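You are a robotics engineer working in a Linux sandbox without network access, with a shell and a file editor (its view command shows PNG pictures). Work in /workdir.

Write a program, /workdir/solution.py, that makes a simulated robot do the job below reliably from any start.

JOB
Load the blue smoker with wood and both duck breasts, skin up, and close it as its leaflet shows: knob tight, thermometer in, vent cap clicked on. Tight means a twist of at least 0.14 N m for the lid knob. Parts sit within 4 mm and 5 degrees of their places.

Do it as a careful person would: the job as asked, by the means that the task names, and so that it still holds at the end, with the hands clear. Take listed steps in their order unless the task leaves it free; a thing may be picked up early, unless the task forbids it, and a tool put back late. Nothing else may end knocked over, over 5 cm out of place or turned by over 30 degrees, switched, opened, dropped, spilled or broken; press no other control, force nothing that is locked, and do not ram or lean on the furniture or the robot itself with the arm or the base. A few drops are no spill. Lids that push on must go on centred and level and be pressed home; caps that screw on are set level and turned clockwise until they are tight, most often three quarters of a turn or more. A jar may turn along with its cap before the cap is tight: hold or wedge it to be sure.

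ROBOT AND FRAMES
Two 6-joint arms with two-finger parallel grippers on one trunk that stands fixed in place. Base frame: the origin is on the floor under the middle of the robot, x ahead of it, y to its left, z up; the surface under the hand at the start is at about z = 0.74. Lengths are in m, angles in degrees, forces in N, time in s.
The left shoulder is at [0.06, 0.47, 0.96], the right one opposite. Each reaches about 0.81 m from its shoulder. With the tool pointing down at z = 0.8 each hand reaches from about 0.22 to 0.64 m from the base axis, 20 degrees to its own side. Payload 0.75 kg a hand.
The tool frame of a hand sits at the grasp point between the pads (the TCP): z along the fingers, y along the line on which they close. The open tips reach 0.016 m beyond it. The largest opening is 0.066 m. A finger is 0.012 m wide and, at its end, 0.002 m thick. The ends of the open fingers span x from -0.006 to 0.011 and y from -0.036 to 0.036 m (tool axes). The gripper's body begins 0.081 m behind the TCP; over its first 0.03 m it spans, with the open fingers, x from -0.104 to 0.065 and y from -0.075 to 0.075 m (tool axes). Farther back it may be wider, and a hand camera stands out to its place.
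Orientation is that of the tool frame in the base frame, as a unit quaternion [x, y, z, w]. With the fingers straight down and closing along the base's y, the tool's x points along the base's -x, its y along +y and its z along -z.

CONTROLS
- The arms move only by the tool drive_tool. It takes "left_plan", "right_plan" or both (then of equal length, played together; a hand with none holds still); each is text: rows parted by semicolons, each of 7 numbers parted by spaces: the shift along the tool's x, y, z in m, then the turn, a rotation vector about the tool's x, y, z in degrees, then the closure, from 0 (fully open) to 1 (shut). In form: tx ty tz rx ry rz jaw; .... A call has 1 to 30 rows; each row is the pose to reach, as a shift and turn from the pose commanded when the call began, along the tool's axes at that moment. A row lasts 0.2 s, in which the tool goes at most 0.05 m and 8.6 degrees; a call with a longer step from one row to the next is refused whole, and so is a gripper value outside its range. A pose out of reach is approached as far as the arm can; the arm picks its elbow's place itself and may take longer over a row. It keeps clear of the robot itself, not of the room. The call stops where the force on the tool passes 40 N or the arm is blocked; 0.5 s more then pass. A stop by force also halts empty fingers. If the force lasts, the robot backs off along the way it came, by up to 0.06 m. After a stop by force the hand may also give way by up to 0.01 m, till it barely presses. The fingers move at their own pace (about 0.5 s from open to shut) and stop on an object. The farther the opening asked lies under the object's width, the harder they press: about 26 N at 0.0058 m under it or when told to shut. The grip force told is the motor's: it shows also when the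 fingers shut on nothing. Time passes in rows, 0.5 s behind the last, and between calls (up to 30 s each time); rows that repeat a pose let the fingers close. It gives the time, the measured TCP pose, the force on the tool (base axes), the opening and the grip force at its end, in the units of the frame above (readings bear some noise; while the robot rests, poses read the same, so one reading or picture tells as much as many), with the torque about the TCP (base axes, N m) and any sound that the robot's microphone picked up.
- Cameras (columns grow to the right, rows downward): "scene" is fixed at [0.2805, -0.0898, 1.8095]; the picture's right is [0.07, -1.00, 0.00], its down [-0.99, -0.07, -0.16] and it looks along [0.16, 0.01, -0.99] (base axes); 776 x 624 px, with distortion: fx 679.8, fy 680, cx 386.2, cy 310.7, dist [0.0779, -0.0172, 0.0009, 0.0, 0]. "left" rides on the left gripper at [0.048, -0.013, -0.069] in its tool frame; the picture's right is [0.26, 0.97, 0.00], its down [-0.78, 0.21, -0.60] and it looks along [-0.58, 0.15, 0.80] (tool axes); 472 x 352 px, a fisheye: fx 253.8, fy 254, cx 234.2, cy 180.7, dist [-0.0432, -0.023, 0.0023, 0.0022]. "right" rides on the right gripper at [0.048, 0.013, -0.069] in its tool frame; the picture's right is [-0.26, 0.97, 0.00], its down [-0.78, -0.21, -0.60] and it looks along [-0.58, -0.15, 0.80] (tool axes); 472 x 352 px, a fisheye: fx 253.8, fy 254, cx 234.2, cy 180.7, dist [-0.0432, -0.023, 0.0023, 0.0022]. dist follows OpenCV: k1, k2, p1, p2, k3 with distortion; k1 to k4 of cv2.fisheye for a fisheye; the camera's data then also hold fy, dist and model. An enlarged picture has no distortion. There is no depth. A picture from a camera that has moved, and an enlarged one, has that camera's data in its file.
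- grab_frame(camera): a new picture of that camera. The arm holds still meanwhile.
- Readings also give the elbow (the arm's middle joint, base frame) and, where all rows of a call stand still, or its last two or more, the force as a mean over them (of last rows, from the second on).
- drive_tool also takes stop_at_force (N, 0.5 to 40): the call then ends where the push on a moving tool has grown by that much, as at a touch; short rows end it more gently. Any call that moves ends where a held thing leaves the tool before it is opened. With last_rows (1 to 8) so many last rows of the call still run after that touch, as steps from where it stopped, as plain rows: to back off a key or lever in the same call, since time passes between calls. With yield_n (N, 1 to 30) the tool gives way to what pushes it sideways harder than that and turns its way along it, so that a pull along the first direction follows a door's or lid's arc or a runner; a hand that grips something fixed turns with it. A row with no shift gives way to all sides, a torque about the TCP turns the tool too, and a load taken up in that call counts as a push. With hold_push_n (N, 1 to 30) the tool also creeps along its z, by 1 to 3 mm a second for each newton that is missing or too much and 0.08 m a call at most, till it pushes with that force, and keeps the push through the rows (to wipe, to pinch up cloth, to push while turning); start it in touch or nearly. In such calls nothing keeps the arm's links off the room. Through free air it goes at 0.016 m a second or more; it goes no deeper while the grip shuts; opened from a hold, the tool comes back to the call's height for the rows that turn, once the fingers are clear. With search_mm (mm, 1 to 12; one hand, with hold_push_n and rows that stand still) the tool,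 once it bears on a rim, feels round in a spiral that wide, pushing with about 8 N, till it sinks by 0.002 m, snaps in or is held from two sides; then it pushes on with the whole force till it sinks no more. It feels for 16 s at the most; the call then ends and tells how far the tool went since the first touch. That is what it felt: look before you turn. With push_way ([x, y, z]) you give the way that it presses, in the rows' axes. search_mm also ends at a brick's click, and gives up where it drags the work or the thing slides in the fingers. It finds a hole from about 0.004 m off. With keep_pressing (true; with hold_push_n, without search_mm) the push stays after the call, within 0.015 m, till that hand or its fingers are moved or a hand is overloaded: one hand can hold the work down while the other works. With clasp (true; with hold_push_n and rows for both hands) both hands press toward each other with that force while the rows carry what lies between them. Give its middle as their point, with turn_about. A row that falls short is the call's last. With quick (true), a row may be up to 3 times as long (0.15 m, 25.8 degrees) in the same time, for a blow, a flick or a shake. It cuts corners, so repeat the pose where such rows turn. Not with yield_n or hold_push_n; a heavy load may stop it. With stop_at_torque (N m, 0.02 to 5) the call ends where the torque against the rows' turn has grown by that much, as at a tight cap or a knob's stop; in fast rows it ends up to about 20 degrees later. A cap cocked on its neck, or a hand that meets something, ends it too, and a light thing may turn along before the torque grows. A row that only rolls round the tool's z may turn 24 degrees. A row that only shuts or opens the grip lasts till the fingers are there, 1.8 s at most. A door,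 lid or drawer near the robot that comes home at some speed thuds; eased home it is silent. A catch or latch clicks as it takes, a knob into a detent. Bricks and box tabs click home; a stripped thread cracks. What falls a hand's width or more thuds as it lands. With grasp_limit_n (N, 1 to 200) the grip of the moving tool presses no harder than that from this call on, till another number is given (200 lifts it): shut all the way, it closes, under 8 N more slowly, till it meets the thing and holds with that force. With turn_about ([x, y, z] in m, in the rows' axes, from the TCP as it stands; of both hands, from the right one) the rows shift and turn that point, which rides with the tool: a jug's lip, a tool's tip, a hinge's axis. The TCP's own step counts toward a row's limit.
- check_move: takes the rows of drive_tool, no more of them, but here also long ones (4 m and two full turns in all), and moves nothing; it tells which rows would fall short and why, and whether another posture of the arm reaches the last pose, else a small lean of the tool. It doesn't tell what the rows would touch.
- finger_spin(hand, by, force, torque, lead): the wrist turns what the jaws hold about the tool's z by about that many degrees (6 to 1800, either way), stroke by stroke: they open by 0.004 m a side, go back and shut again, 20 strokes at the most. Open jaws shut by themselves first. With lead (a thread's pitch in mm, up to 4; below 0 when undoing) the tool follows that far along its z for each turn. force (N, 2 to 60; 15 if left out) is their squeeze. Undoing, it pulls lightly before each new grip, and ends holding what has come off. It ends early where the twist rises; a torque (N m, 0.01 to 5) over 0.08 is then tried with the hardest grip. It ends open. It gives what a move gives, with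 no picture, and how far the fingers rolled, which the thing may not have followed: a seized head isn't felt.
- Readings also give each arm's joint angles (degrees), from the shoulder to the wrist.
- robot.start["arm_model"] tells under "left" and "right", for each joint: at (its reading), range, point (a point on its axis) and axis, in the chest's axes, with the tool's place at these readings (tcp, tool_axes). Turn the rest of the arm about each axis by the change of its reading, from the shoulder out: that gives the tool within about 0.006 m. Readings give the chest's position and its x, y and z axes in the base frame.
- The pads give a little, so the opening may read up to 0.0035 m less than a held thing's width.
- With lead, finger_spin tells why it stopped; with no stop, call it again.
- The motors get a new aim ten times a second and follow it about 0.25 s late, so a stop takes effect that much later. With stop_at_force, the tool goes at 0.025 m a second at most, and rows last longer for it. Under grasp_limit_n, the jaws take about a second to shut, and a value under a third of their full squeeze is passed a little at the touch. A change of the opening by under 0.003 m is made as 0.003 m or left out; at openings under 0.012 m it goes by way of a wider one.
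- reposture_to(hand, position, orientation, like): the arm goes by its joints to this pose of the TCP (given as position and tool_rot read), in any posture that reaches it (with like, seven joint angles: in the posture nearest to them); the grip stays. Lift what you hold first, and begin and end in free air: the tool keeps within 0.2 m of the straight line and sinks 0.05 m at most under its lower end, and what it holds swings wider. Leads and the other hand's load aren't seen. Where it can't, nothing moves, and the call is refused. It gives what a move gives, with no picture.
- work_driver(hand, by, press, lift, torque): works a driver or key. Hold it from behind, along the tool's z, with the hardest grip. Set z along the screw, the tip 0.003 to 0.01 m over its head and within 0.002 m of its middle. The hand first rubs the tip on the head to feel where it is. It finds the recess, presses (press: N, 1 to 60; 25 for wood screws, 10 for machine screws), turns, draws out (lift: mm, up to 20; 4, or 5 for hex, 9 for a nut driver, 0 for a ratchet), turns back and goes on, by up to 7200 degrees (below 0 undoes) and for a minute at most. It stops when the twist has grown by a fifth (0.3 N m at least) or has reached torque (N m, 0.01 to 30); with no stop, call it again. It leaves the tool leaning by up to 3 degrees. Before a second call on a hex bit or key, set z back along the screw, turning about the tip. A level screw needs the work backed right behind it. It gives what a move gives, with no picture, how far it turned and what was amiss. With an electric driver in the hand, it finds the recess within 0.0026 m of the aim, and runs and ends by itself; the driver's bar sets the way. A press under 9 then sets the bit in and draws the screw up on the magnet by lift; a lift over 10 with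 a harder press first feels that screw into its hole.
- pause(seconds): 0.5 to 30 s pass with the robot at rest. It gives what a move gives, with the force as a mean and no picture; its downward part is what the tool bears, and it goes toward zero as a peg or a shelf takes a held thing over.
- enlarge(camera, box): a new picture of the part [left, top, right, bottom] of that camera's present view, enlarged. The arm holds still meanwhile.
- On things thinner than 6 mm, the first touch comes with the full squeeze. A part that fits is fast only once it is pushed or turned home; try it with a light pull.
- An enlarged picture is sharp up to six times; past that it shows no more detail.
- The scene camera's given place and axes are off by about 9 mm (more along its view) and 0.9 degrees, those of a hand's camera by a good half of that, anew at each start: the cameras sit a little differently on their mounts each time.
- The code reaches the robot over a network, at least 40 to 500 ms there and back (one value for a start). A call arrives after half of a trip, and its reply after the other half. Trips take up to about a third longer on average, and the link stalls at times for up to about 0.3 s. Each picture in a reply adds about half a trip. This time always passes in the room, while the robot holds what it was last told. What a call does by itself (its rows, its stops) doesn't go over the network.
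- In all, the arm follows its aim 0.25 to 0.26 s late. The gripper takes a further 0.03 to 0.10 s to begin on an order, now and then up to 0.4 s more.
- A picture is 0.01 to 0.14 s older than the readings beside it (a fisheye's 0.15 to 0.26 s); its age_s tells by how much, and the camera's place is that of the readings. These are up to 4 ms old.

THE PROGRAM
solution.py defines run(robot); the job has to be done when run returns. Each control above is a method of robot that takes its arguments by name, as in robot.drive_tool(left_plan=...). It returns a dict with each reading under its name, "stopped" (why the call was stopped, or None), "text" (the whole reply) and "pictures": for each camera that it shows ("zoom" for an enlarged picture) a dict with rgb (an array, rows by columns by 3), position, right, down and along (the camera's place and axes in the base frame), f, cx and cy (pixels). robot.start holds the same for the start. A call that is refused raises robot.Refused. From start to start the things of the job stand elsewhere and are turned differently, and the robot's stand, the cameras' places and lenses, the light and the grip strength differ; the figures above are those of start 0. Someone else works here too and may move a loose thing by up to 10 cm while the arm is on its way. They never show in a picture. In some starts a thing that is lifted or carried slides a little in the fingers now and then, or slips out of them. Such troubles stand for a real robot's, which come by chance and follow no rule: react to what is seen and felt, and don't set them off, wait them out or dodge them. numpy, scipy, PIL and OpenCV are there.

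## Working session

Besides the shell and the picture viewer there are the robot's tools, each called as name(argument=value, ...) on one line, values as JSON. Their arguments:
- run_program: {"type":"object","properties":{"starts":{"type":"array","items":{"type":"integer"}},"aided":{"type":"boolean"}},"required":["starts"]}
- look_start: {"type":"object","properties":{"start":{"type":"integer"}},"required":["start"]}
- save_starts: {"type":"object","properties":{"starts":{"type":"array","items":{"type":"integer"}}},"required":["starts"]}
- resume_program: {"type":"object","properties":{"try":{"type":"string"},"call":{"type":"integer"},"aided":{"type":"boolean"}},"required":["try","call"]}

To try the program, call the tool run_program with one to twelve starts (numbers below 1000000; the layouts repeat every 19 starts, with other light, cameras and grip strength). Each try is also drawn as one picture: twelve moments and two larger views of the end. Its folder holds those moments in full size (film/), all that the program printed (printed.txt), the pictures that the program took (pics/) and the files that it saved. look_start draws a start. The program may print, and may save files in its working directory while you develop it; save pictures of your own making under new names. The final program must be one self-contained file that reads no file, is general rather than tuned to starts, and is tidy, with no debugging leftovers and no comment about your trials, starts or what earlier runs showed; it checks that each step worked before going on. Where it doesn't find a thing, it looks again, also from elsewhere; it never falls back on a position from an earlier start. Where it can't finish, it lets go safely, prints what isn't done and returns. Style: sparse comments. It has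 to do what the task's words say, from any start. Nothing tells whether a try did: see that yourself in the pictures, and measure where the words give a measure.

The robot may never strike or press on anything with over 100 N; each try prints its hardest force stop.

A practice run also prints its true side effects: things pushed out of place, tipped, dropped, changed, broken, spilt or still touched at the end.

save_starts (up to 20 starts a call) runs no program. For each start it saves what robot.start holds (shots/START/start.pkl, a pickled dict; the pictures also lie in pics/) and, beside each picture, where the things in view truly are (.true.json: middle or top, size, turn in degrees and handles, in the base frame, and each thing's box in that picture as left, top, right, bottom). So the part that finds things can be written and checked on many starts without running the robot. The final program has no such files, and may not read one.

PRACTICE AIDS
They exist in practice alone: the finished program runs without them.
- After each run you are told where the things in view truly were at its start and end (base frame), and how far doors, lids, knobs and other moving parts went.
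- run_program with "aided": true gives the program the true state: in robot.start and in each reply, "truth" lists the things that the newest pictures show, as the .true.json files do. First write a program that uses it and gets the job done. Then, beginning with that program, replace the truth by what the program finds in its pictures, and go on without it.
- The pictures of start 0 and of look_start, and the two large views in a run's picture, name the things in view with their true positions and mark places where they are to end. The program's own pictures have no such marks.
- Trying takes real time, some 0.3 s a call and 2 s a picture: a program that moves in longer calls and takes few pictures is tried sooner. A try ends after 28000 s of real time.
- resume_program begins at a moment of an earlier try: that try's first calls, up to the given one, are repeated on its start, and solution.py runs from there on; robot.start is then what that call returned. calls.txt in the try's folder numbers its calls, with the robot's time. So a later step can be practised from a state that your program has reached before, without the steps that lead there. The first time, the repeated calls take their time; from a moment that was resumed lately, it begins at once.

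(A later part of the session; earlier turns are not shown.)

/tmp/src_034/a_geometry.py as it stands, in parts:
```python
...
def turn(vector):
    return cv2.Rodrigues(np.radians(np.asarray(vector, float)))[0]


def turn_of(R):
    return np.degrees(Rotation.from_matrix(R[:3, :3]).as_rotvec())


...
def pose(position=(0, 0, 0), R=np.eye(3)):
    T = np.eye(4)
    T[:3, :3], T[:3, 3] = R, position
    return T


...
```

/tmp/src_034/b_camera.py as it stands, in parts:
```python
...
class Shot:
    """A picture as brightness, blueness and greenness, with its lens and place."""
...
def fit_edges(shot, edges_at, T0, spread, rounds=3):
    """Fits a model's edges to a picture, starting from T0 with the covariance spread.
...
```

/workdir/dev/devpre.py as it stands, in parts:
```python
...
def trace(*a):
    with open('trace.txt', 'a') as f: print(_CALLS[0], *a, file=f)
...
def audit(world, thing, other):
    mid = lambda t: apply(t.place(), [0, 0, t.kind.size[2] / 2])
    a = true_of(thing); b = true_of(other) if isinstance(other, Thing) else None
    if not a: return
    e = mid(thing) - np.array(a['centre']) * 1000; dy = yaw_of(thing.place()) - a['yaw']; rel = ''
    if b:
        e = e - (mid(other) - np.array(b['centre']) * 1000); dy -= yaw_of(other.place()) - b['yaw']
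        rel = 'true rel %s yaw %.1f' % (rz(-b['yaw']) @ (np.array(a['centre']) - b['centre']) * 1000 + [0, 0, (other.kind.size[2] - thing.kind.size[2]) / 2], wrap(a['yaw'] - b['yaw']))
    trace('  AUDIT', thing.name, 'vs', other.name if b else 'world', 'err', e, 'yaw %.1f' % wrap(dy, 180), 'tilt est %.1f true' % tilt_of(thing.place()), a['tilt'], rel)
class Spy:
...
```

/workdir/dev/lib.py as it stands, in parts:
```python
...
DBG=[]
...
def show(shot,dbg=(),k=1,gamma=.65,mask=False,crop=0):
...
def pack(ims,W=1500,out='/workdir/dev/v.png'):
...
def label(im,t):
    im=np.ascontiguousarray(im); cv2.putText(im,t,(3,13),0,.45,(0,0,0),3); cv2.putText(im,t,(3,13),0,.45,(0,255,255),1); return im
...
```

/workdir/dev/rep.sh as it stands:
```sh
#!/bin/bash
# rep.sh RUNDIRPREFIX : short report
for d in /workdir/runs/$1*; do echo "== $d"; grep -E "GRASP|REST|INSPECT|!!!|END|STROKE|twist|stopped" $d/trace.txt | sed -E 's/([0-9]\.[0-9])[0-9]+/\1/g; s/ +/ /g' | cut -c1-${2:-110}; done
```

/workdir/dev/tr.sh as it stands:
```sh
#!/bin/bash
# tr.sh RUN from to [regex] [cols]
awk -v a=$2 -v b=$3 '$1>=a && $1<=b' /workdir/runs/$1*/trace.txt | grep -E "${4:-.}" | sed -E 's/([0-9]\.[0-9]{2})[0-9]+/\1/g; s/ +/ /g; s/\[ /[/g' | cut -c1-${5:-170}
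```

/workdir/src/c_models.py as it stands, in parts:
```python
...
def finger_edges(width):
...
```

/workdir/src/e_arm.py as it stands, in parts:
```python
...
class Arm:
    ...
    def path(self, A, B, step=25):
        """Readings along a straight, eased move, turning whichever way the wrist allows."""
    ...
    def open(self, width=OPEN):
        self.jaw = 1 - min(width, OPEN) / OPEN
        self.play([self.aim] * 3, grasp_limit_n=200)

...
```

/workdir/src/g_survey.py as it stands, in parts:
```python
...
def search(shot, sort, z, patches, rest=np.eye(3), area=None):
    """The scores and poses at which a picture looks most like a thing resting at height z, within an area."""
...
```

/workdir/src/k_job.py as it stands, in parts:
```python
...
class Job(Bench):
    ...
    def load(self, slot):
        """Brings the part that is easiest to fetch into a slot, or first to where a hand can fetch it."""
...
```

View /workdir/dev/v.png

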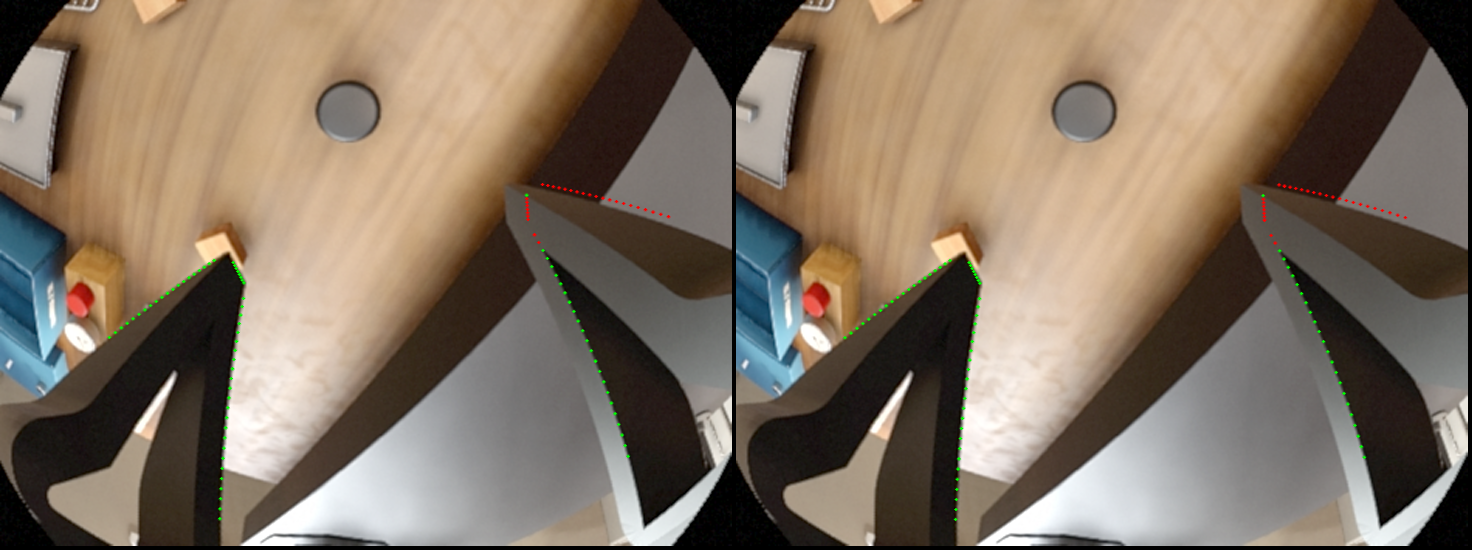

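```bash
cd /workdir/dev; cat > /tmp/t.py <<'EOF'
import sys; sys.path.insert(0,'/workdir/dev')
from lib import *
out=[];ims=[]
for st in range(59):
    S=pickle.load(open(f'/workdir/shots/{st}/start.pkl','rb'))
    for h,side in(('left',1),('right',-1)):
        s=Shot(S['pictures'][h]); w=S[h+'_gripper_width']*1000
        axes = np.c_[[0.256 * side, 0.9667, 0], [-0.7756, 0.2054 * side, -0.5969], [-0.577, 0.1528 * side, 0.8023]]
        s.T=pose([47.8, -12.6 * side, -70], turn(turn_of(axes)))
        step,_,share,count=fit_edges(s,lambda T:finger_edges(w),np.eye(4),np.diag([4,4,4,.4,.4,.4])**2,4)
        out.append((round(share,2),st,h[0],step[:3].round(1),w))
        if share<.86 and len(ims)<6: ims.append(label(show(s,DBG,1),f'{st}{h} {share:.2f}'))
        DBG.clear()
out.sort(key=lambda o:o[0])
for o in out[:14]: print(*o)
print(np.percentile([o[0] for o in out],[10,25,50]),np.std([o[3] for o in out],0))
for o in out:
    if o[1] in(20,25,32,35,38): print(*o)
if ims: pack(ims)
EOF
python3 /tmp/t.py
```

```text
0.59 34 l [ 0.2 -5.   0.1] 66.0
0.66 13 l [  8.4 -10.1  -6.2] 65.9
0.68 43 r [-3.3 -0.4  3.3] 66.0
0.72 49 l [ 0.7  2.6 -1.3] 65.9
0.72 57 r [ 7.3 -1.3 -0.1] 65.9
0.75 49 r [0.6 1.8 1.3] 65.9
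0.78 19 l [ 5.3 -5.1 -4.9] 66.10000000000001
0.79 0 l [ 0.  -3.8 -1.6] 66.0
0.8 24 l [-3.   0.9  5.5] 66.0
0.8 31 l [0.2 2.1 3.8] 66.0
0.82 19 r [-4.9 -1.9 -2.7] 66.10000000000001
0.84 9 l [ 4.8 -1.3 -4.9] 65.9
0.85 53 r [ 2.8 -3.1  2.4] 66.0
0.86 4 l [-9.   0.5  1.1] 66.10000000000001
[0.85 0.91 0.94] [4.47 3.49 4.71]
0.92 32 r [ 2.7  2.7 -5.8] 66.0
0.94 35 l [ 2.4  3.4 -5.7] 65.9
0.95 20 l [-2.8  5.1  2.1] 65.9
0.95 20 r [ 1.3  1.1 -5.9] 65.9
0.97 35 r [-0.2 -1.5 -4.6] 65.9
0.97 38 r [2.6 4.2 4. ] 65.9
0.98 25 l [-2.7 -9.6 -5.5] 65.9
0.98 25 r [ 3.4  3.9 -0. ] 65.9
0.99 32 l [-1.2 -1.   1.7] 66.0
0.99 38 l [3.2 3.1 4.2] 65.9
```

```bash
cd /workdir/dev; cat > /tmp/t.py <<'EOF'
import re,glob,numpy as np
num=lambda s:[float(x) for x in re.findall(r'-?\d+\.?\d*',s)]
for d in sorted(glob.glob('/workdir/runs/03[56]*')):
    cur='';o={}
    for l in open(d+'/trace.txt'):
        if ' GRASP ' in l: cur=l.split()[2]
        m=re.search(r' play .* F \[(.*?)\]',l)
        if m:
            F=num(m.group(1))
            if F[2]>16: o.setdefault(cur,[]).append((int(l.split()[0]),round(F[2])))
    print(d[-8:],{k:(len(v),max(v,key=lambda x:x[1])) for k,v in o.items()})
EOF
python3 /tmp/t.py; for a in "32 left" "35 right" ; do set -- $a; grep -B7 -A3 "!!!.*held thing" ../runs/036_start$1/trace.txt | grep -E "GRASP|play|!!!" | cut -c1-130; done; grep -E "GRASP|!!!" ../runs/036_start35/trace.txt | grep -B2 -A3 '!!!' | cut -c1-100;  grep -E "GRASP|!!!|stopped" ../runs/036_start32/trace.txt | grep -B2 -A3 'stopped' | cut -c1-160
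```

```text
_start30 {'stand': (1, (44, 17))}
_start32 {}
_start34 {'block': (1, (142, 22))}
_start35 {}
_start38 {}
start100 {}
start101 {}
start102 {}
start103 {}
start104 {'block': (26, (453, 31)), 'guard': (19, (562, 39))}
start105 {}
_start32 {'guard': (1, (130, 16))}
_start35 {}
467 play left 7 dev [-0.   1.9  0.2  0.1 -0.1 -0.2] F [-1.7  0.6 -0.2] w 20.0 {} stopped in row 7 (left hand): the held thing left
467 !!! the left arm stopped: stopped in row 7 (left hand): the held thing left the tool; the commanded pose is now the measured o
468 play left 5 dev [ 0.   1.8  0.3  0.   0.1 -0. ] F [-5.4  0.9  0.2] w 0.0 {'grasp_limit_n': 5} 
469 play left 5 dev [ 0.   1.8  0.2  0.   0.1 -0. ] F [-5.4  0.4 -0.5] w 0.0 {'grasp_limit_n': 5} 
470 play left 3 dev [ 0.   1.8  0.2 -0.   0.1  0. ] F [ 3.7 -1.7 -0.3] w 57.5 {'grasp_limit_n': 200} 
189 play right 5 dev [-0.2  0.6  0.4  0.3  0.1 -0.3] F [-1.8 -2.7  4.5] w 11.5 {'grasp_limit_n': 200} 
190 play right 8 dev [-0.1  3.2  0.4  0.   0.  -0. ] F [ -7.  -10.8  -0.4] w 0.0 {} stopped in row 8 (right hand): the held thing 
190 !!! the right arm stopped: stopped in row 8 (right hand): the held thing left the tool; the commanded pose is now the measured
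191 play right 5 dev [-0.   1.8  0.3  0.1  0.  -0. ] F [-6.6 -8.4 -0.5] w 0.0 {'grasp_limit_n': 200} 
192 play right 5 dev [-0.   1.8  0.2  0.1  0.  -0. ] F [-5.7 -7.3 -0.3] w 0.0 {'grasp_limit_n': 200} 
193 play right 3 dev [-0.   1.8  0.2  0.   0.1 -0. ] F [ -7.9 -10.2  -0.9] w 18.9 {'grasp_limit_n': 200} 
148 GRASP guard left (91, 45, 10) [590.4  19.5 740.1]
172 GRASP guard right (-91, 20, 10) [462.1  18.4 739.9]
190 !!! the right arm stopped: stopped in row 8 (right hand): the held thing left the tool; the comm
197 GRASP guard right (-91, 20, 10) [461.1  18.4 739.9]
213 !!! the fingers closed to 0 mm on the guard
219 GRASP guard left (91, 30, 10) [538.5  28.  739.9]
239 GRASP guard right (-90, 15, 10) [408.4  27.4 739.9]
276 GRASP pan left (90, 35, 8) [596.9 184.1 740. ]
402 GRASP grid right (-179, 30, 10) [ 611.5 -156.9  740.5]
448 GRASP duck 2 left (0, 5, 8) [381.1 339.4 748. ]
467 play left 7 dev [-0.   1.9  0.2  0.1 -0.1 -0.2] F [-1.7  0.6 -0.2] w 20.0 {} stopped in row 7 (left hand): the held thing left the tool; the commanded pose 
467 !!! the left arm stopped: stopped in row 7 (left hand): the held thing left the tool; the commanded pose is now the measured one
477 GRASP duck 2 left (180, 5, 8) [382.2 339.3 748. ]
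532 GRASP duck 1 left (0, 0, 8) [378.9 194.6 748. ]
580 GRASP lid left (45, 5, 10) [591.8 325.5 740.2]
632 GRASP knob right (0, 0, 8) [ 259.3 -140.   739.9]
669 press right 6 {'search_mm': 4} at [296.4  -0.9 866.8] F [-2.  -1.7 -0.5] stopped in row 12 (right hand): it sank and bears again, or is held from two sides;
676 GRASP knob left (0, 0, 8) [295.8   0.2 837. ]
712 play left 29 dev [  -0.     1.7    0.4   -0.4    0.  -247.4] F [ 2.5 -4.5  0.6] w 31.7 {'stop_at_torque': 0.1} stopped in row 4 (left hand): the torque grew
724 GRASP cap left (0, 0, 8) [258.  137.5 779.7]
759 GRASP cap left (0, 0, 17) [226.5  -0.5 836.2]
776 GRASP thermometer left (-105, 0, 8) [257.6 177.3 745.5]
814 press left 6 {'search_mm': 4} at [378.9  -3.2 864.4] F [  8.8 -12.8   5.2] stopped in row 12 (left hand): the force on the tool passed its limit at 40 N (th
821 GRASP stand left (180, 10, 8) [258.  159.5 739.5]
857 GRASP stand left (-91, 18, 0) [482.2  68.8 740. ]
```

```bash
cd /workdir/dev; ./tr.sh 036_start32 800 818 "AUDIT|lowered|REST|press|play" 200 | sed -E 's/ sd \[.*//; s/tilt est//' | tail -22; echo; ./tr.sh 036_start105 815 885 "GRASP|AUDIT stand|SURVEY|!!!" 140; echo; ./rep.sh 036_start101 | grep -B3 -A4 "cannot reach"
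```

```text
802 AUDIT thermometer vs lid err [0.7 -1.7 0.2] yaw 0.8  0.6 true 1 true rel [-2. 81. 50.5] yaw -1.0
803 play left 4 dev [-0.2 3.2 0. 0.2 0.5 0. ] F [3.7 -6.2 -3.8] w 34.3 {} 
804 play left 3 dev [-0.1 3. 0.2 0.1 0.4 -0.3] F [2.1 -2.8 -6.1] w 34.3 {} 
805 play left 3 dev [-0.1 2.7 0.7 -0.1 -0.2 -0.3] F [7.7 -12.3 -2.9] w 34.3 {} 
806 AUDIT thermometer vs lid err [0.5 -2. -1.5] yaw 0.7  0.8 true 0 true rel [-1. 84. 53.5] yaw 0.0
807 play left 3 dev [0.1 2.7 0.7 0.2 -0.4 -0.2] F [16.4 -23.3 0.5] w 34.3 {} 
808 play left 3 dev [-0.2 2.6 0.7 0.2 -0.5 -0.1] F [15.5 -25.1 0.1] w 34.3 {} 
809 play left 2 dev [-0.2 2.6 0.7 0.3 -0.5 -0.1] F [15.2 -22.6 -0.6] w 34.3 {} 
810 AUDIT thermometer vs lid err [1. -1.6 -0.4] yaw 0.8  0.8 true 0 true rel [0. 82. 53.5] yaw -1.0
811 play left 4 dev [-0.2 0.5 0.5 0.3 -0. 0. ] F [-7. 10.3 1.3] w 34.3 {} 
811 lowered to 34.2 rest 35.4 [-1.3 1.3 -1.1 0.5 0.5 0.2]
812 play left 5 dev [-0.1 0.2 0.8 0. -0.2 -0. ] F [-14.8 20.3 -3. ] w 34.3 {} 
812 lowered to 29.0 rest 30.6 [1. -1.2 -1.6 -0.1 -0.2 -0.3]
813 play left 5 dev [0.2 -0.1 0.7 -0.1 0.2 -0.2] F [-13.7 20.2 1.9] w 34.3 {} 
813 lowered to 23.8 rest 30.2 [-1.1 1.4 -6.4 0.4 0.2 -0.1]
813 REST thermometer 30.15
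814 press left 6 {'search_mm': 4} at [378.9 -3.2 864.4] F [8.8 -12.8 5.2] stopped in row 12 (left hand): the force on the tool passed its limit at 40 N (the readings are from after the stop); the comm
814 REST after search -0.70
815 play left 3 dev [-0. 1.7 0.4 -0. 0.1 -0. ] F [-5.1 7.3 -1.8] w 34.3 {} 
816 play left 3 dev [-0. 1.7 0.3 0.1 0.1 -0. ] F [-7.5 11.9 -2.5] w 43.4 {'grasp_limit_n': 200} 
817 play left 10 dev [-0. 3.2 0.1 0.1 0.4 -0. ] F [-3.3 6.1 -6. ] w 43.4 {} 
818 AUDIT thermometer vs lid err [3.1 -2.3 0.5] yaw 1.8  0.0 true 0 true rel [0. 83. 13.5] yaw -2.0

817 SURVEY #249
818 GRASP stand left (0, 10, 8) [259.2 157.5 739.8]
830 AUDIT stand vs world err [-7.3 -0.7 -0.3] yaw 0.2 tilt est 0.2 true 0 
842 AUDIT stand vs world err [-5.9 1.9 1.9] yaw 0.1 tilt est 0.7 true 1 
851 AUDIT stand vs world err [-6.2 1.4 -0. ] yaw 0.2 tilt est 0.0 true 0 
854 SURVEY #258
855 GRASP stand left (-91, 18, 0) [470.8 47.4 740. ]
869 SURVEY #264
870 GRASP stand left (-91, 16, 0) [433.8 43.3 740. ]
884 SURVEY #270

425 REST guard 0.0
438 INSPECT guard 0.8 [-1.5 -1.8 3.3] 2.3 0.4
438 GRASP grid right (-179, 30, 10) [ 602.1 -142.8 740.3]
445 !!! the right arm cannot reach [ 603. -147. 775.]
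449 INSPECT guard 0.8 [-1.6 -1.9 3.3] 2.4 0.3
449 GRASP grid right (-179, 26, 10) [ 603.8 -141.1 740.4]
486 REST grid 1.1
495 INSPECT grid 0.6 [ 0.6 0.3 46.6] 0.7 0.4
```

```bash
cd /workdir/dev; ./rep.sh 036_start100 | grep -B7 -A5 "does not go"; n=$(grep "does not go" ../runs/036_start100/trace.txt | cut -d' ' -f1); ./tr.sh 036_start100 $((n-62)) $n "AUDIT|stirred|REST|LEVEL" 140 | sed -E 's/ sd \[.*//; s/tilt est//; s/AUDIT grid vs pan//' | awk '!/err/ || NR%2==0'
```

```text
384 INSPECT guard 0.9 [-0.3 0.1 3.5] 0.4 0.0
384 GRASP grid right (0, 20, 10) [ 588. -196.5 740.6]
424 REST grid 14.1
435 REST grid 15.0
441 REST grid 14.9
449 REST grid 15.1
455 REST grid 15.0
455 !!! the grid does not go into its seat
477 INSPECT guard 0.9 [-0.3 0.1 3.5] 0.4 0.0
477 GRASP grid right (1, 20, 10) [ 588.1 -195.4 741.1]
513 REST grid 13.3
523 REST grid -1.2
532 INSPECT grid 0.5 [-0.2 0. 46.3] 0.2 0.7
402  err [0.4 -3.9 -0.9] yaw -0.4  0.5 true 1 true rel [-2. 0. 80.] yaw -1.0
405  err [0.2 -2.7 -0.1] yaw -1.4  0.3 true 1 true rel [-3. 0. 79.] yaw 1.0
411  err [1.2 -1.6 -1.1] yaw -3.4  0.6 true 1 true rel [-2. -1. 67.] yaw 2.0
416  err [1.5 0.8 -1.6] yaw -3.6  0.2 true 1 true rel [-1. -1. 68.] yaw 3.0
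421  err [1.8 0.6 -1.3] yaw -4.0  0.1 true 0 true rel [1. -1. 68.] yaw 4.0
424 stirred to 9.0 miss [-3.7 -2.3 -5.2 -0.7 0.4 0.3]
424 REST grid 14.15
429  err [3.9 3.6 -0.5] yaw -5.5  0.4 true 1 true rel [2. -3. 67.] yaw 4.0
432  err [3.2 3.4 0.3] yaw -5.4  0.6 true 1 true rel [3. -3. 66.] yaw 5.0
435 stirred to 9.0 miss [-2.4 -3.2 -6.1 -0.2 0.1 0.3]
435 REST grid 15.06
438  err [2.7 3.8 -0.1] yaw -5.0  0.3 true 0 true rel [3. -3. 68.] yaw 5.0
441 stirred to 9.0 miss [-1.9 -1.9 -6. -0.5 0.3 0.4]
441 REST grid 14.95
446  err [2.8 3.9 -0.8] yaw -4.9  0.3 true 0 true rel [3. -3. 69.] yaw 5.0
449 stirred to 9.0 miss [-3.8 -2.7 -6.1 -0.2 0.2 0.3]
449 REST grid 15.13
452  err [2.6 3. -0.6] yaw -5.1  0.2 true 0 true rel [3. -3. 67.] yaw 5.0
455 stirred to 9.0 miss [-2.7 -3.2 -6. -1. 0.4 0.8]
455 REST grid 15.01
```

```bash
cd /workdir && wc -l src/*.py && cat src/e_arm.py src/f_world.py
```

```text
   175 src/a_geometry.py
   123 src/b_camera.py
   202 src/c_models.py
   120 src/d_belief.py
   224 src/e_arm.py
   200 src/f_world.py
   359 src/g_survey.py
   142 src/h_plan.py
   257 src/i_hands.py
   367 src/k_job.py
     4 src/z_run.py
  2173 total


# ---------------------------------------------------------------- arm control

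# Reading minus command of each joint once it has moved up, or down, its range.
LAG = np.array([[-0.14, 0.12], [0.41, 3.35], [-0.1, 0.8], [-0.15, 0.15], [-0.22, 0.34], [-0.33, 0.28]])
GIVE = np.array([0.23, 0.24, 0.24, 0.5, 0.5, 0.5])  # degrees per N m
LEARNING = np.array([0.35, 0.7, 0.5, 0.3, 0.3, 0.3])
LIMITS = np.array([[-165, -95, 24, -165, 8, -172], [165, 65, 172, 165, 123, 172]])
DRIFT = [1, 1, 1, 0.25, 0.25, 0.25]
OPEN = 66


class Stopped(Trouble):
    """A move ended early."""


class Arm:
    """One arm, with its friction and with the errors of its readings as parts of the belief."""

    def __init__(self, robot, belief, name):
        self.robot, self.belief, self.name = robot, belief, name
        self.side = side = 1 if name == "left" else -1
        self.signs = np.array([-side, 1, 1, -side, 1, -side])
        self.blocks = [(name, part) for part in ("zero", "flex", "tool", "drift")]
        belief.put(self.blocks[0], np.zeros(6), [1.2, 1.5, 1.5, 3, 2.5, 2.5])
        belief.put(self.blocks[1], np.zeros(6), [0.8] * 6)
        belief.put(self.blocks[2], np.eye(4), [2, 2, 3, 0.4, 0.4, 0.4])
        belief.put(self.blocks[3], np.zeros(6), DRIFT)
        self.mount = name, "mount"
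        axes = np.c_[[0.256 * side, 0.9667, 0], [-0.7756, 0.2054 * side, -0.5969], [-0.577, 0.1528 * side, 0.8023]]
        belief.put(self.mount, pose([47.8, -12.6 * side, -70], turn(turn_of(axes))), [4, 4, 4, 0.35, 0.35, 0.35])
        self.q, self.held, self.hold, self.jaw, self.parked, self.synced = None, None, None, 0.0, False, False
        self.clicked = False
        self.way, self.extra, self.load = np.zeros(6, int), np.zeros((6, 2)), np.zeros(3)
        self.read(robot.start)
        self.aim = self.q - self.lag(self.q)

    def read(self, reply):
        name = self.name
        T = pose(np.array(reply[name + "_position"]) * 1000, Rotation.from_quat(reply[name + "_tool_rot"]).as_matrix())
        q = np.delete(reply[name + "_joint angles"], 2) * self.signs
        J = jacobian(self.side, q)
        q = q + np.linalg.solve(J.T @ J + 1.3 * np.eye(6), J.T @ between(fk(self.side, q), T))
        if self.q is not None:
            self.belief.fade(self.blocks[3], np.exp(-norm((q - self.q) * [1, 1, 1, 0.6, 0.6, 0.4]) / 40), DRIFT)
        self.q, self.reply, self.width = q, reply, reply[name + "_gripper_width"] * 1000
        self.clicked |= bool(re.search("heard:.*(snap|click)", reply.get("text", "")))

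    def twist(self):
        """The torque that resists a clockwise turn, in N m."""
        return -self.place()[:3, 2] @ self.reply[self.name + "_torque"]

    def place(self, q=None):
        """Where the tool truly is at these readings."""
        zero, flex, tool, drift = (self.belief[block] for block in self.blocks)
        q = self.q if q is None else q
        return nudge(fk(self.side, q + zero + flex * joint_loads(self.side, q)) @ tool, drift)

    def camera(self):
        return self.place() @ self.belief[self.mount]

    def joints_for(self, T):
        zero, flex, tool, drift = (self.belief[block] for block in self.blocks)
        q = ik(self.side, nudge(T, -drift) @ inv(tool))
        if q is not None:
            q = q - zero - flex * joint_loads(self.side, q - zero)
            if ((q > LIMITS[0]) & (q < LIMITS[1])).all():
                return q
        return None

    def over(self, T, z):
        """The pose T at another height, drawn toward the shoulder as far as the reach demands."""
        back = unit(np.r_[[60, 470 * self.side] - T[:2, 3], np.zeros(4)])
        for pull in range(0, 150, 10):
            U = nudge(at_height(T, z), pull * back)
            q = self.joints_for(U)
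            if q is not None and q[2] > 36:
                return U
        return at_height(T, z)

    def lag(self, q, way=None):
        way, scale = self.way if way is None else way, np.ones(6)
        scale[1:3] = np.maximum(0.2, joint_loads(self.side, q)[1:3])
        torque = np.degrees(self.load @ jacobian(self.side, q)[:3]) / 1000
        return LAG[range(6), way] * scale + self.extra[range(6), way] + GIVE * torque

    def path(self, A, B, step=25):
        """Readings along a straight, eased move, turning whichever way the wrist allows."""
        yaw = yaw_of(B[:3, :3] @ A[:3, :3].T)
        rest, shift = turn_of(rz(-yaw) @ B[:3, :3] @ A[:3, :3].T), B[:3, 3] - A[:3, 3]
        for angle in (yaw, yaw - np.copysign(360, yaw)):
            count = int(1.5 * max(norm(shift), 3.5 * abs(angle), 3.5 * norm(rest)) / step) + 2
            t = np.linspace(0, 1, count + 1)
            path = [self.joints_for(pose(A[:3, 3] + s * shift, rz(s * angle) @ turn(s * rest) @ A[:3, :3]))
                    for s in t * t * (3 - 2 * t)]
            if all(q is not None for q in path) and abs(np.diff(path, axis=0)).max() < 25:
                return path[1:]
        return None

    def play(self, aims, **options):
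        """Sends commanded joint angles as rows."""
        for first in range(0, len(aims), 30):
            origin, part = inv(fk(self.side, self.aim)), aims[first:first + 30]
            steps = [origin @ fk(self.side, q) for q in part]
            rows = "; ".join(" ".join(f"{v:.6f}" for v in (*D[:3, 3] / 1000, *turn_of(D), self.jaw)) for D in steps)
            self.read(self.robot.drive_tool(**{self.name + "_plan": rows}, **options))
            self.aim, self.parked = part[-1], False
            trace("play", self.name, len(part), "dev", self.q - self.aim, "F", np.array(self.reply[self.name + "_contact_force"]), "w", round(self.width, 1), options, brief(self.reply))  # DEV
            if self.reply["stopped"] or "out of reach" in self.reply["text"]:
                self.lose_aim()
                raise Stopped(f"the {self.name} arm stopped: {self.reply['stopped'] or 'out of reach'}")

    def lose_aim(self):
        self.aim, self.synced = self.q - [0, 1.8, 0.3, 0, 0, 0], False

    def relax(self):
        """Takes the strain off the arm, so that it stays put when it lets go."""
        self.load, self.extra = np.zeros(3), np.zeros((6, 2))
        self.play(list(np.linspace(self.aim, self.q - (self.lag(self.q, 0) + self.lag(self.q, 1)) / 2, 4)[1:]))

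    def follow(self, path, learn=True, **options):
        """Moves the readings along a path, commanding each joint ahead by its friction."""
        last, aims, asked = self.q, [self.aim], np.zeros(6, bool)
        for k, q in enumerate(path):
            way = self.way
            moves = abs((path[min(2, len(path) - 1)] if k < 2 else q) - last) > 0.04
            self.way = np.where(moves, (path[min(2, len(path) - 1)] if k < 2 else q) < last, way)
            stages = [self.q, q] if k == 0 and (way != self.way).any() else [q]
            last, asked = np.where(moves & (k > 1), q, last), asked | moves
            for stage in stages:
                aim = np.where(asked, stage - self.lag(stage), aims[-1])
                step = between(fk(self.side, aims[-1]), fk(self.side, aim))
                aims += list(np.linspace(aims[-1], aim, int(max(norm(step[:3]) / 45, norm(step[3:]) / 8)) + 2)[1:])
        before = self.q  # DEV
        self.play(aims[1:] + aims[-1:], **options)
        pickle.dump((self.side, before, np.array(path), np.array(aims), self.q, self.way.copy(), asked, learn, self.held and self.held.sort), open("moves.pkl", "ab"))  # DEV
        if learn and self.synced:
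            self.extra[range(6), self.way] += np.clip(self.q - path[-1], -1.5, 1.5) * asked * LEARNING
        elif learn:
            self.aim = self.aim + (self.q - path[-1]) * asked
        trace("  miss", between(self.place(path[-1]), self.place()), "q", self.q - path[-1], "way", self.way)  # DEV

    def go(self, T, step=25, **options):
        path = self.path(self.place(), T, step)
        if path is None:
            raise Trouble(f"the {self.name} arm cannot reach {T[:3, 3].round()}")
        self.follow(path, **options)

    def joints_to_shift(self, point, miss, spared=()):
        """The change of the joints that shifts a point of the tool, sparing the shoulder and elbow, which stick."""
        weight, cost = np.array([1, 1, 0.5, 0.8, 0.8, 0.8]), np.array([0.5, 0.5, 1.0, 0.2, 0.2, 0.2])
        J, cost[list(spared)] = jacobian(self.side, self.q), 1e3
        J[:3] += np.radians(np.cross(J[3:].T, self.place()[:3, :3] @ point).T)
        J = J * weight[:, None]
        for _ in range(3):
            change = np.linalg.solve(J.T @ J + np.diag(cost ** 2), J.T @ (miss * weight))
            cost[abs(change) < [0.04, 0.12, 0.45, 0, 0, 0]] = 1e3
        return change

    def creep(self, T, point=TIP, stir=0.0, **options):
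        """A short move of a point of the tool, which may circle on its way; returns how far it stays off."""
        miss = between(self.place() @ pose(point), T @ pose(point))
        count = 28 if stir else int(norm(miss[:3]) / 3) + 1
        t = np.linspace(0, 1, count + 1)[1:, None]
        path = self.q + t * self.joints_to_shift(point, miss)
        if stir:
            circle = [self.joints_to_shift(point, stir * axis, (1, 2)) for axis in np.eye(6)[:2]]
            path += np.minimum(1, 8 * np.minimum(t, 1 - t)) * np.c_[np.cos(20 * t), np.sin(20 * t)] @ circle
        self.follow(list(path), **options)
        return between(self.place() @ pose(point), T @ pose(point))

    def press(self, force, **options):
        """Pushes straight down for a while."""
        rows = "; ".join([f"0 0 0 0 0 0 {self.jaw}"] * 12)
        self.read(self.robot.drive_tool(**{self.name + "_plan": rows}, hold_push_n=force,
                                        push_way=list(-self.place()[2, :3]), **options))
        trace("press", self.name, force, options, "at", self.place()[:3, 3], "F", np.array(self.reply[self.name + "_contact_force"]), brief(self.reply))  # DEV
        self.lose_aim()

    def roll(self, angle, step, **options):
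        """Turns the last joint alone; tells whether it went all the way."""
        count = int(abs(angle) / step) + 1
        try:
            self.play([self.aim + np.eye(6)[5] * angle * (k + 1) / count for k in range(count)], **options)
        except Stopped:
            return False
        return True

    def settle(self, T, tolerance=0.5, point=TIP):
        miss = between(self.place() @ pose(point), T @ pose(point))
        blocked = 0
        for _ in range(3):
            if norm(miss[:2]) < tolerance and abs(miss[2]) < 1 + tolerance and norm(miss[3:]) < 1.3:
                break
            miss = self.creep(T, point)
            blocked += miss[2] < -4
        if blocked == 3:
            raise Stopped(f"the {self.name} hand bears on something")

    def jump(self, T):
        """Goes through free air by the joints, which also sets the command anew."""
        q = self.joints_for(T)
        if q is None:
            raise Trouble(f"the {self.name} arm cannot reach {T[:3, 3].round()}")
        self.way, self.extra = (q < self.q) * 1, np.zeros((6, 2))
        aim = q - self.lag(q)
        goal = fk(self.side, aim)
        self.read(self.robot.reposture_to(hand=self.name, position=list(goal[:3, 3] / 1000),
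                                          orientation=list(Rotation.from_matrix(goal[:3, :3]).as_quat()),
                                          like=list(np.insert(aim * self.signs, 2, 0))))
        self.aim, self.parked, self.synced = aim, False, True
        trace("jump", self.name, T[:3, 3], "q", q, "miss", self.q - q, brief(self.reply))  # DEV
        if self.reply["stopped"]:
            self.lose_aim()
            raise Stopped(f"the {self.name} arm stopped: {self.reply['stopped']}")

    def open(self, width=OPEN):
        self.jaw = 1 - min(width, OPEN) / OPEN
        self.play([self.aim] * 3, grasp_limit_n=200)

    def shut(self, force):
        self.jaw = 1.0
        self.play([self.aim] * 5, grasp_limit_n=force)


# ---------------------------------------------------------------- the things and how they are seen

MISTAKES = {"block": [flat(0, 0, 90, 0)], "grid": [flat(0, -12, 0, 0), flat(0, 12, 0, 0)]}


class Thing:
    """A thing whose pose is kept relative to what bears it: the table, another thing or an arm."""

    def __init__(self, belief, name):
        self.belief, self.name, self.sort = belief, name, name.split()[0]
        self.kind, self.parent, self.found = KINDS[self.sort], None, False
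        belief.put(name, flat(400, 0, 0), [100] * 6)
        self.slot, self.origin, self.last, self.sighting = None, None, None, (np.nan, self.place())
        self.tries, self.misses, self.unseen, self.sought = 0, 0, False, False

    @property
    def blocks(self):
        return [self.name] + (self.parent.blocks if self.parent else [])

    def place(self):
        return self.parent.place() @ self.belief[self.name] if self.parent else self.belief[self.name]

    def known(self):
        return self.found and (not isinstance(self.parent, Thing) or self.parent.known())

    def rides(self, other):
        return self is other or self.parent is other or (isinstance(self.parent, Thing) and self.parent.rides(other))

    def wanted(self):
        """The share of edges that confirms it: less if it was missed before and yet had not moved."""
        return max(0.2, self.kind.least - 0.15 - 0.08 * self.misses)

    def lose(self):
        self.last, self.found = self.place(), False

    def attach(self, parent, relative, sd):
        self.parent, self.found = parent, True
        self.belief.put(self.name, relative, sd)

    def rest(self, parent, z, shift, spin):
        """Takes the thing to stand level at a height in its new parent's frame."""
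        T = inv(parent.place()) @ self.place() if parent else self.place()
        self.attach(parent, flat(*T[:2, 3], yaw_of(T), z), [shift, shift, 0.3, 0.2, 0.2, spin])


class World:
    def __init__(self, robot):
        self.robot, self.belief = robot, Belief()
        self.things = {name: Thing(self.belief, name) for name in (
            "lid", "pan", "stand", "thermometer", "cap", "guard", "grid", "board", "duck 1", "duck 2", "knob",
            "block 1", "block 2", "block 3")}
        self.belief.put("scene", np.eye(4), [8, 8, 12, 0.7, 0.7, 0.7])
        self.arms = [Arm(robot, self.belief, name) for name in ("left", "right")]
        self.overview = Shot(robot.start["pictures"]["scene"])
        self.scene_mount = self.overview.T

    def known(self):
        return [thing for thing in self.things.values() if thing.known()]

    def scene_camera(self):
        error = self.belief["scene"]
        return pose(self.scene_mount[:3, 3] + error[:3, 3], error[:3, :3] @ self.scene_mount[:3, :3])

    def fit(self, shot, camera, blocks, subject, edges_at, size, slack=1.0, wanted=0.4):
        """Fits a subject's edges to a picture and takes the result in if enough of them match."""
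        shot.T = start = camera()
        T, H = self.belief.slope(lambda: start @ inv(camera()) @ subject.place(), blocks + subject.blocks)
        ray = np.r_[T[:3, 3] - start[:3, 3], 0, 0, 0] * 0.3 / size
        spread = H @ self.belief.cov @ H.T + slack ** 2 * (np.diag([0.25] * 3 + [20 / size] * 3) ** 2 + np.outer(ray, ray))
        rounds = 4 if np.trace(spread[:3, :3]) > 30 or np.trace(spread[3:, 3:]) > 12 else 2
        step, information, share, count = fit_edges(shot, edges_at, T, spread, rounds)
        good = share > wanted and count > (12 if share > 0.5 else 16)
        trace("  fit", subject.name, "ok" if good else "BAD", round(share, 2), count, step, "sd", np.sqrt(np.diag(spread))) if count or subject.name == self.focus else 0  # DEV
        if good:
            self.belief.absorb(H, spread, step, information)
            shot.T = camera()
        return share if good or (wanted > 1 and count > 12) else 0

    def around(self, thing, shot):
        """What may hide a thing in a picture; a hand's own load is masked instead."""
        near = [other for other in self.known()
                if other is not thing and norm((other.place() - thing.place())[:3, 3]) < 330
                and not (shot.fisheye and isinstance(other.parent, Arm))]
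        return [(PLATFORM, pose(6 * EX))] + [(other.kind, other.place()) for other in near]

    def fit_thing(self, shot, camera, blocks, thing, wanted=0.4):
        eye, others = camera()[:3, 3], self.around(thing, shot)
        return self.fit(shot, camera, blocks, thing, lambda T: visible_edges(thing.kind, T, eye, others),
                        thing.kind.size[:2].max(), 3 if thing.sort == "duck" else 1, wanted)

    def locate(self, shot, camera, blocks, thing, wanted=0.4, doubts=(0, 4), enough=0.72):
        """Fits a thing as well as can be, trying with more doubt and from the poses it is easily mistaken for."""
        belief, loose = self.belief, isinstance(thing.parent, Arm)
        before = best = belief.save()
        most = 0
        scale = np.array([1, 0.25, 1, 0.3, 1.5, 0.3] if loose else [1, 1, 0, 0, 0, 1])
        for doubt in doubts:
            for mistake in [np.eye(4)] + MISTAKES.get(thing.sort, []) * (thing.parent is None):
                belief.restore(before)
                belief.value[thing.name] = belief[thing.name] @ mistake
                belief.blur(thing.name, doubt * scale)
                if doubt and not loose and len(blocks) > 1:
                    belief.blur(blocks[3], np.multiply(DRIFT, 2))
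                share = self.fit_thing(shot, camera, blocks, thing, wanted)
                margin = 0.02 if not (doubt and most) else 0.15 if loose else 0.08
                if share > most + margin and (share > thing.kind.least + 0.05 or not (doubt and loose)):
                    most, best = share, belief.save()
            if most > (0.5 if loose and not doubt else enough):
                break
        belief.restore(best)
        shot.T = camera()
        return most

    def align(self, shot, camera, blocks, things):
        """Fits several things as one, which finds a camera's pose from far off."""
        anchor, eye, parts = things[0], camera()[:3, 3], []
        for thing in things:
            into = inv(anchor.place()) @ thing.place()
            rows = visible_edges(thing.kind, thing.place(), eye, self.around(thing, shot))
            parts.append(np.c_[apply(into, rows[:, :3]), rows[:, 3:6] @ into[:3, :3].T, rows[:, 6:9] @ into[:3, :3].T,
                               rows[:, 9:]][::2])
        return self.fit(shot, camera, blocks, anchor, lambda T: np.vstack(parts), 300, 6, 0.3)

    def in_view(self, shot, thing):
        """The share of a thing's edges that a picture can show."""
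        T, eye = thing.place(), shot.T[:3, 3]
        points = apply(T, visible_edges(thing.kind, T, eye, self.around(thing, shot))[:, :3])
        seen = sample(shot.free, np.r_[shot.project(points), [[0, 0]]][None], cv2.INTER_NEAREST).sum()
        return seen / max(1, len(visible_edges(thing.kind, T, eye, [])))

    def look(self, arm, *things):
        """Looks with a hand's camera at what it holds, at these things and at landmarks; returns the shares matched."""
        shot = Shot(self.robot.grab_frame(camera=arm.name)["pictures"][arm.name])
        blocks, shares = arm.blocks + [arm.mount], {}
        trace("look", arm.name, "#%d" % mark(shot), "at", arm.place()[:3, 3], "q", arm.q); self.focus = things[0].name if things else None  # DEV
        if not arm.held and arm.width > OPEN - 3:
            self.fit(shot, arm.camera, blocks, arm, lambda T: finger_edges(arm.width), 200, 0.5, 0.6)
        shot.T = arm.camera()
        for finger in finger_solids(arm.width):
            shot.hide(arm.place(), finger, 1.2)
        if arm.held:
            shares[arm.held] = self.locate(shot, arm.camera, blocks, arm.held, 0.3, (0, 2, 5, 11))
            wired = arm.held.sort == "grid"
            for part in arm.held.kind.outlines if wired else arm.held.kind.solids:
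                shot.hide(arm.held.place(), part, 1.2 if wired else 2)
        marks = [thing for thing in self.known() if not thing.rides(arm) and self.in_view(shot, thing) > 0.3]
        marks.sort(key=lambda thing: norm(thing.place()[:3, 3] - shot.T[:3, 3]) / thing.kind.size[:2].max() ** 0.5)
        _, H = self.belief.slope(arm.camera, blocks)
        if marks and np.trace((H @ self.belief.cov @ H.T)[3:, 3:]) > 3:
            self.align(shot, arm.camera, blocks, marks)
        for thing in [thing for thing in marks if thing not in things and thing.sort != "duck"][:3]:
            self.fit_thing(shot, arm.camera, blocks, thing, 0.55)
        for thing in things:
            shares[thing] = self.locate(shot, arm.camera, blocks, thing, thing.wanted(), enough=0.45 if arm.held else 0.72)
        keep(shot)  # DEV
        self.shot = shot
        return shares

    def hide_arms(self, shot):
        for arm in self.arms:
            _, points, _ = chain(arm.side, arm.q)
            for solid in hand_body(round(arm.width)).solids:
                shot.hide(arm.place(), solid, 10)
            for a, b in ((points[1], points[2]), (points[2], points[3])):
                shot.hide(np.eye(4), Solid(np.vstack([end + slab(40, 40, -40, 40).corners for end in (a, b)])), 10)

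    def zoom(self, points, margin):
        """An enlarged scene picture around some points."""
        self.overview.T = self.scene_camera()
        pixels = self.overview.project(points)
        low, high = pixels.min(0) - margin * 0.65, pixels.max(0) + margin * 0.65
        grow = np.maximum(0, 110 - (high - low)) / 2
        low, high = np.clip([low - grow, high + grow], 0, self.overview.size)
        if (high - low).min() < 20:
            return None
        shot = Shot(self.robot.enlarge(camera="scene", box=[int(v) for v in (*low, *high)])["pictures"]["zoom"])
        shot.T = self.scene_camera()
        self.hide_arms(shot)
        trace("zoom", "#%d" % mark(shot)); self.focus = None  # DEV
        return shot

    def look_from_above(self, *things):
        """Fits the first thing on an enlarged scene picture and only checks the others; returns the shares matched."""
        shot, shares = self.zoom(np.vstack([apply(thing.place(), thing.kind.wire) for thing in things]), 25), {}
        for thing in things:
            share = self.fit_thing(shot, self.scene_camera, ["scene"], thing, 2 if shares else 0.5) if shot else 0
            shares[thing] = share * (share > 0.5)
        keep(shot)  # DEV
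        return shares

    def layout(self, *without):
        """The bodies around, with their poses, but for some things and what they bear."""
        return [(PLATFORM, np.eye(4))] + [(thing.kind, thing.place()) for thing in self.known()
                                          if not any(thing.rides(other) for other in without)]


def clearance(body, T, layout, far=30):
    return min([far] + [body.gap(T, other, U, far) for other, U in layout])
```

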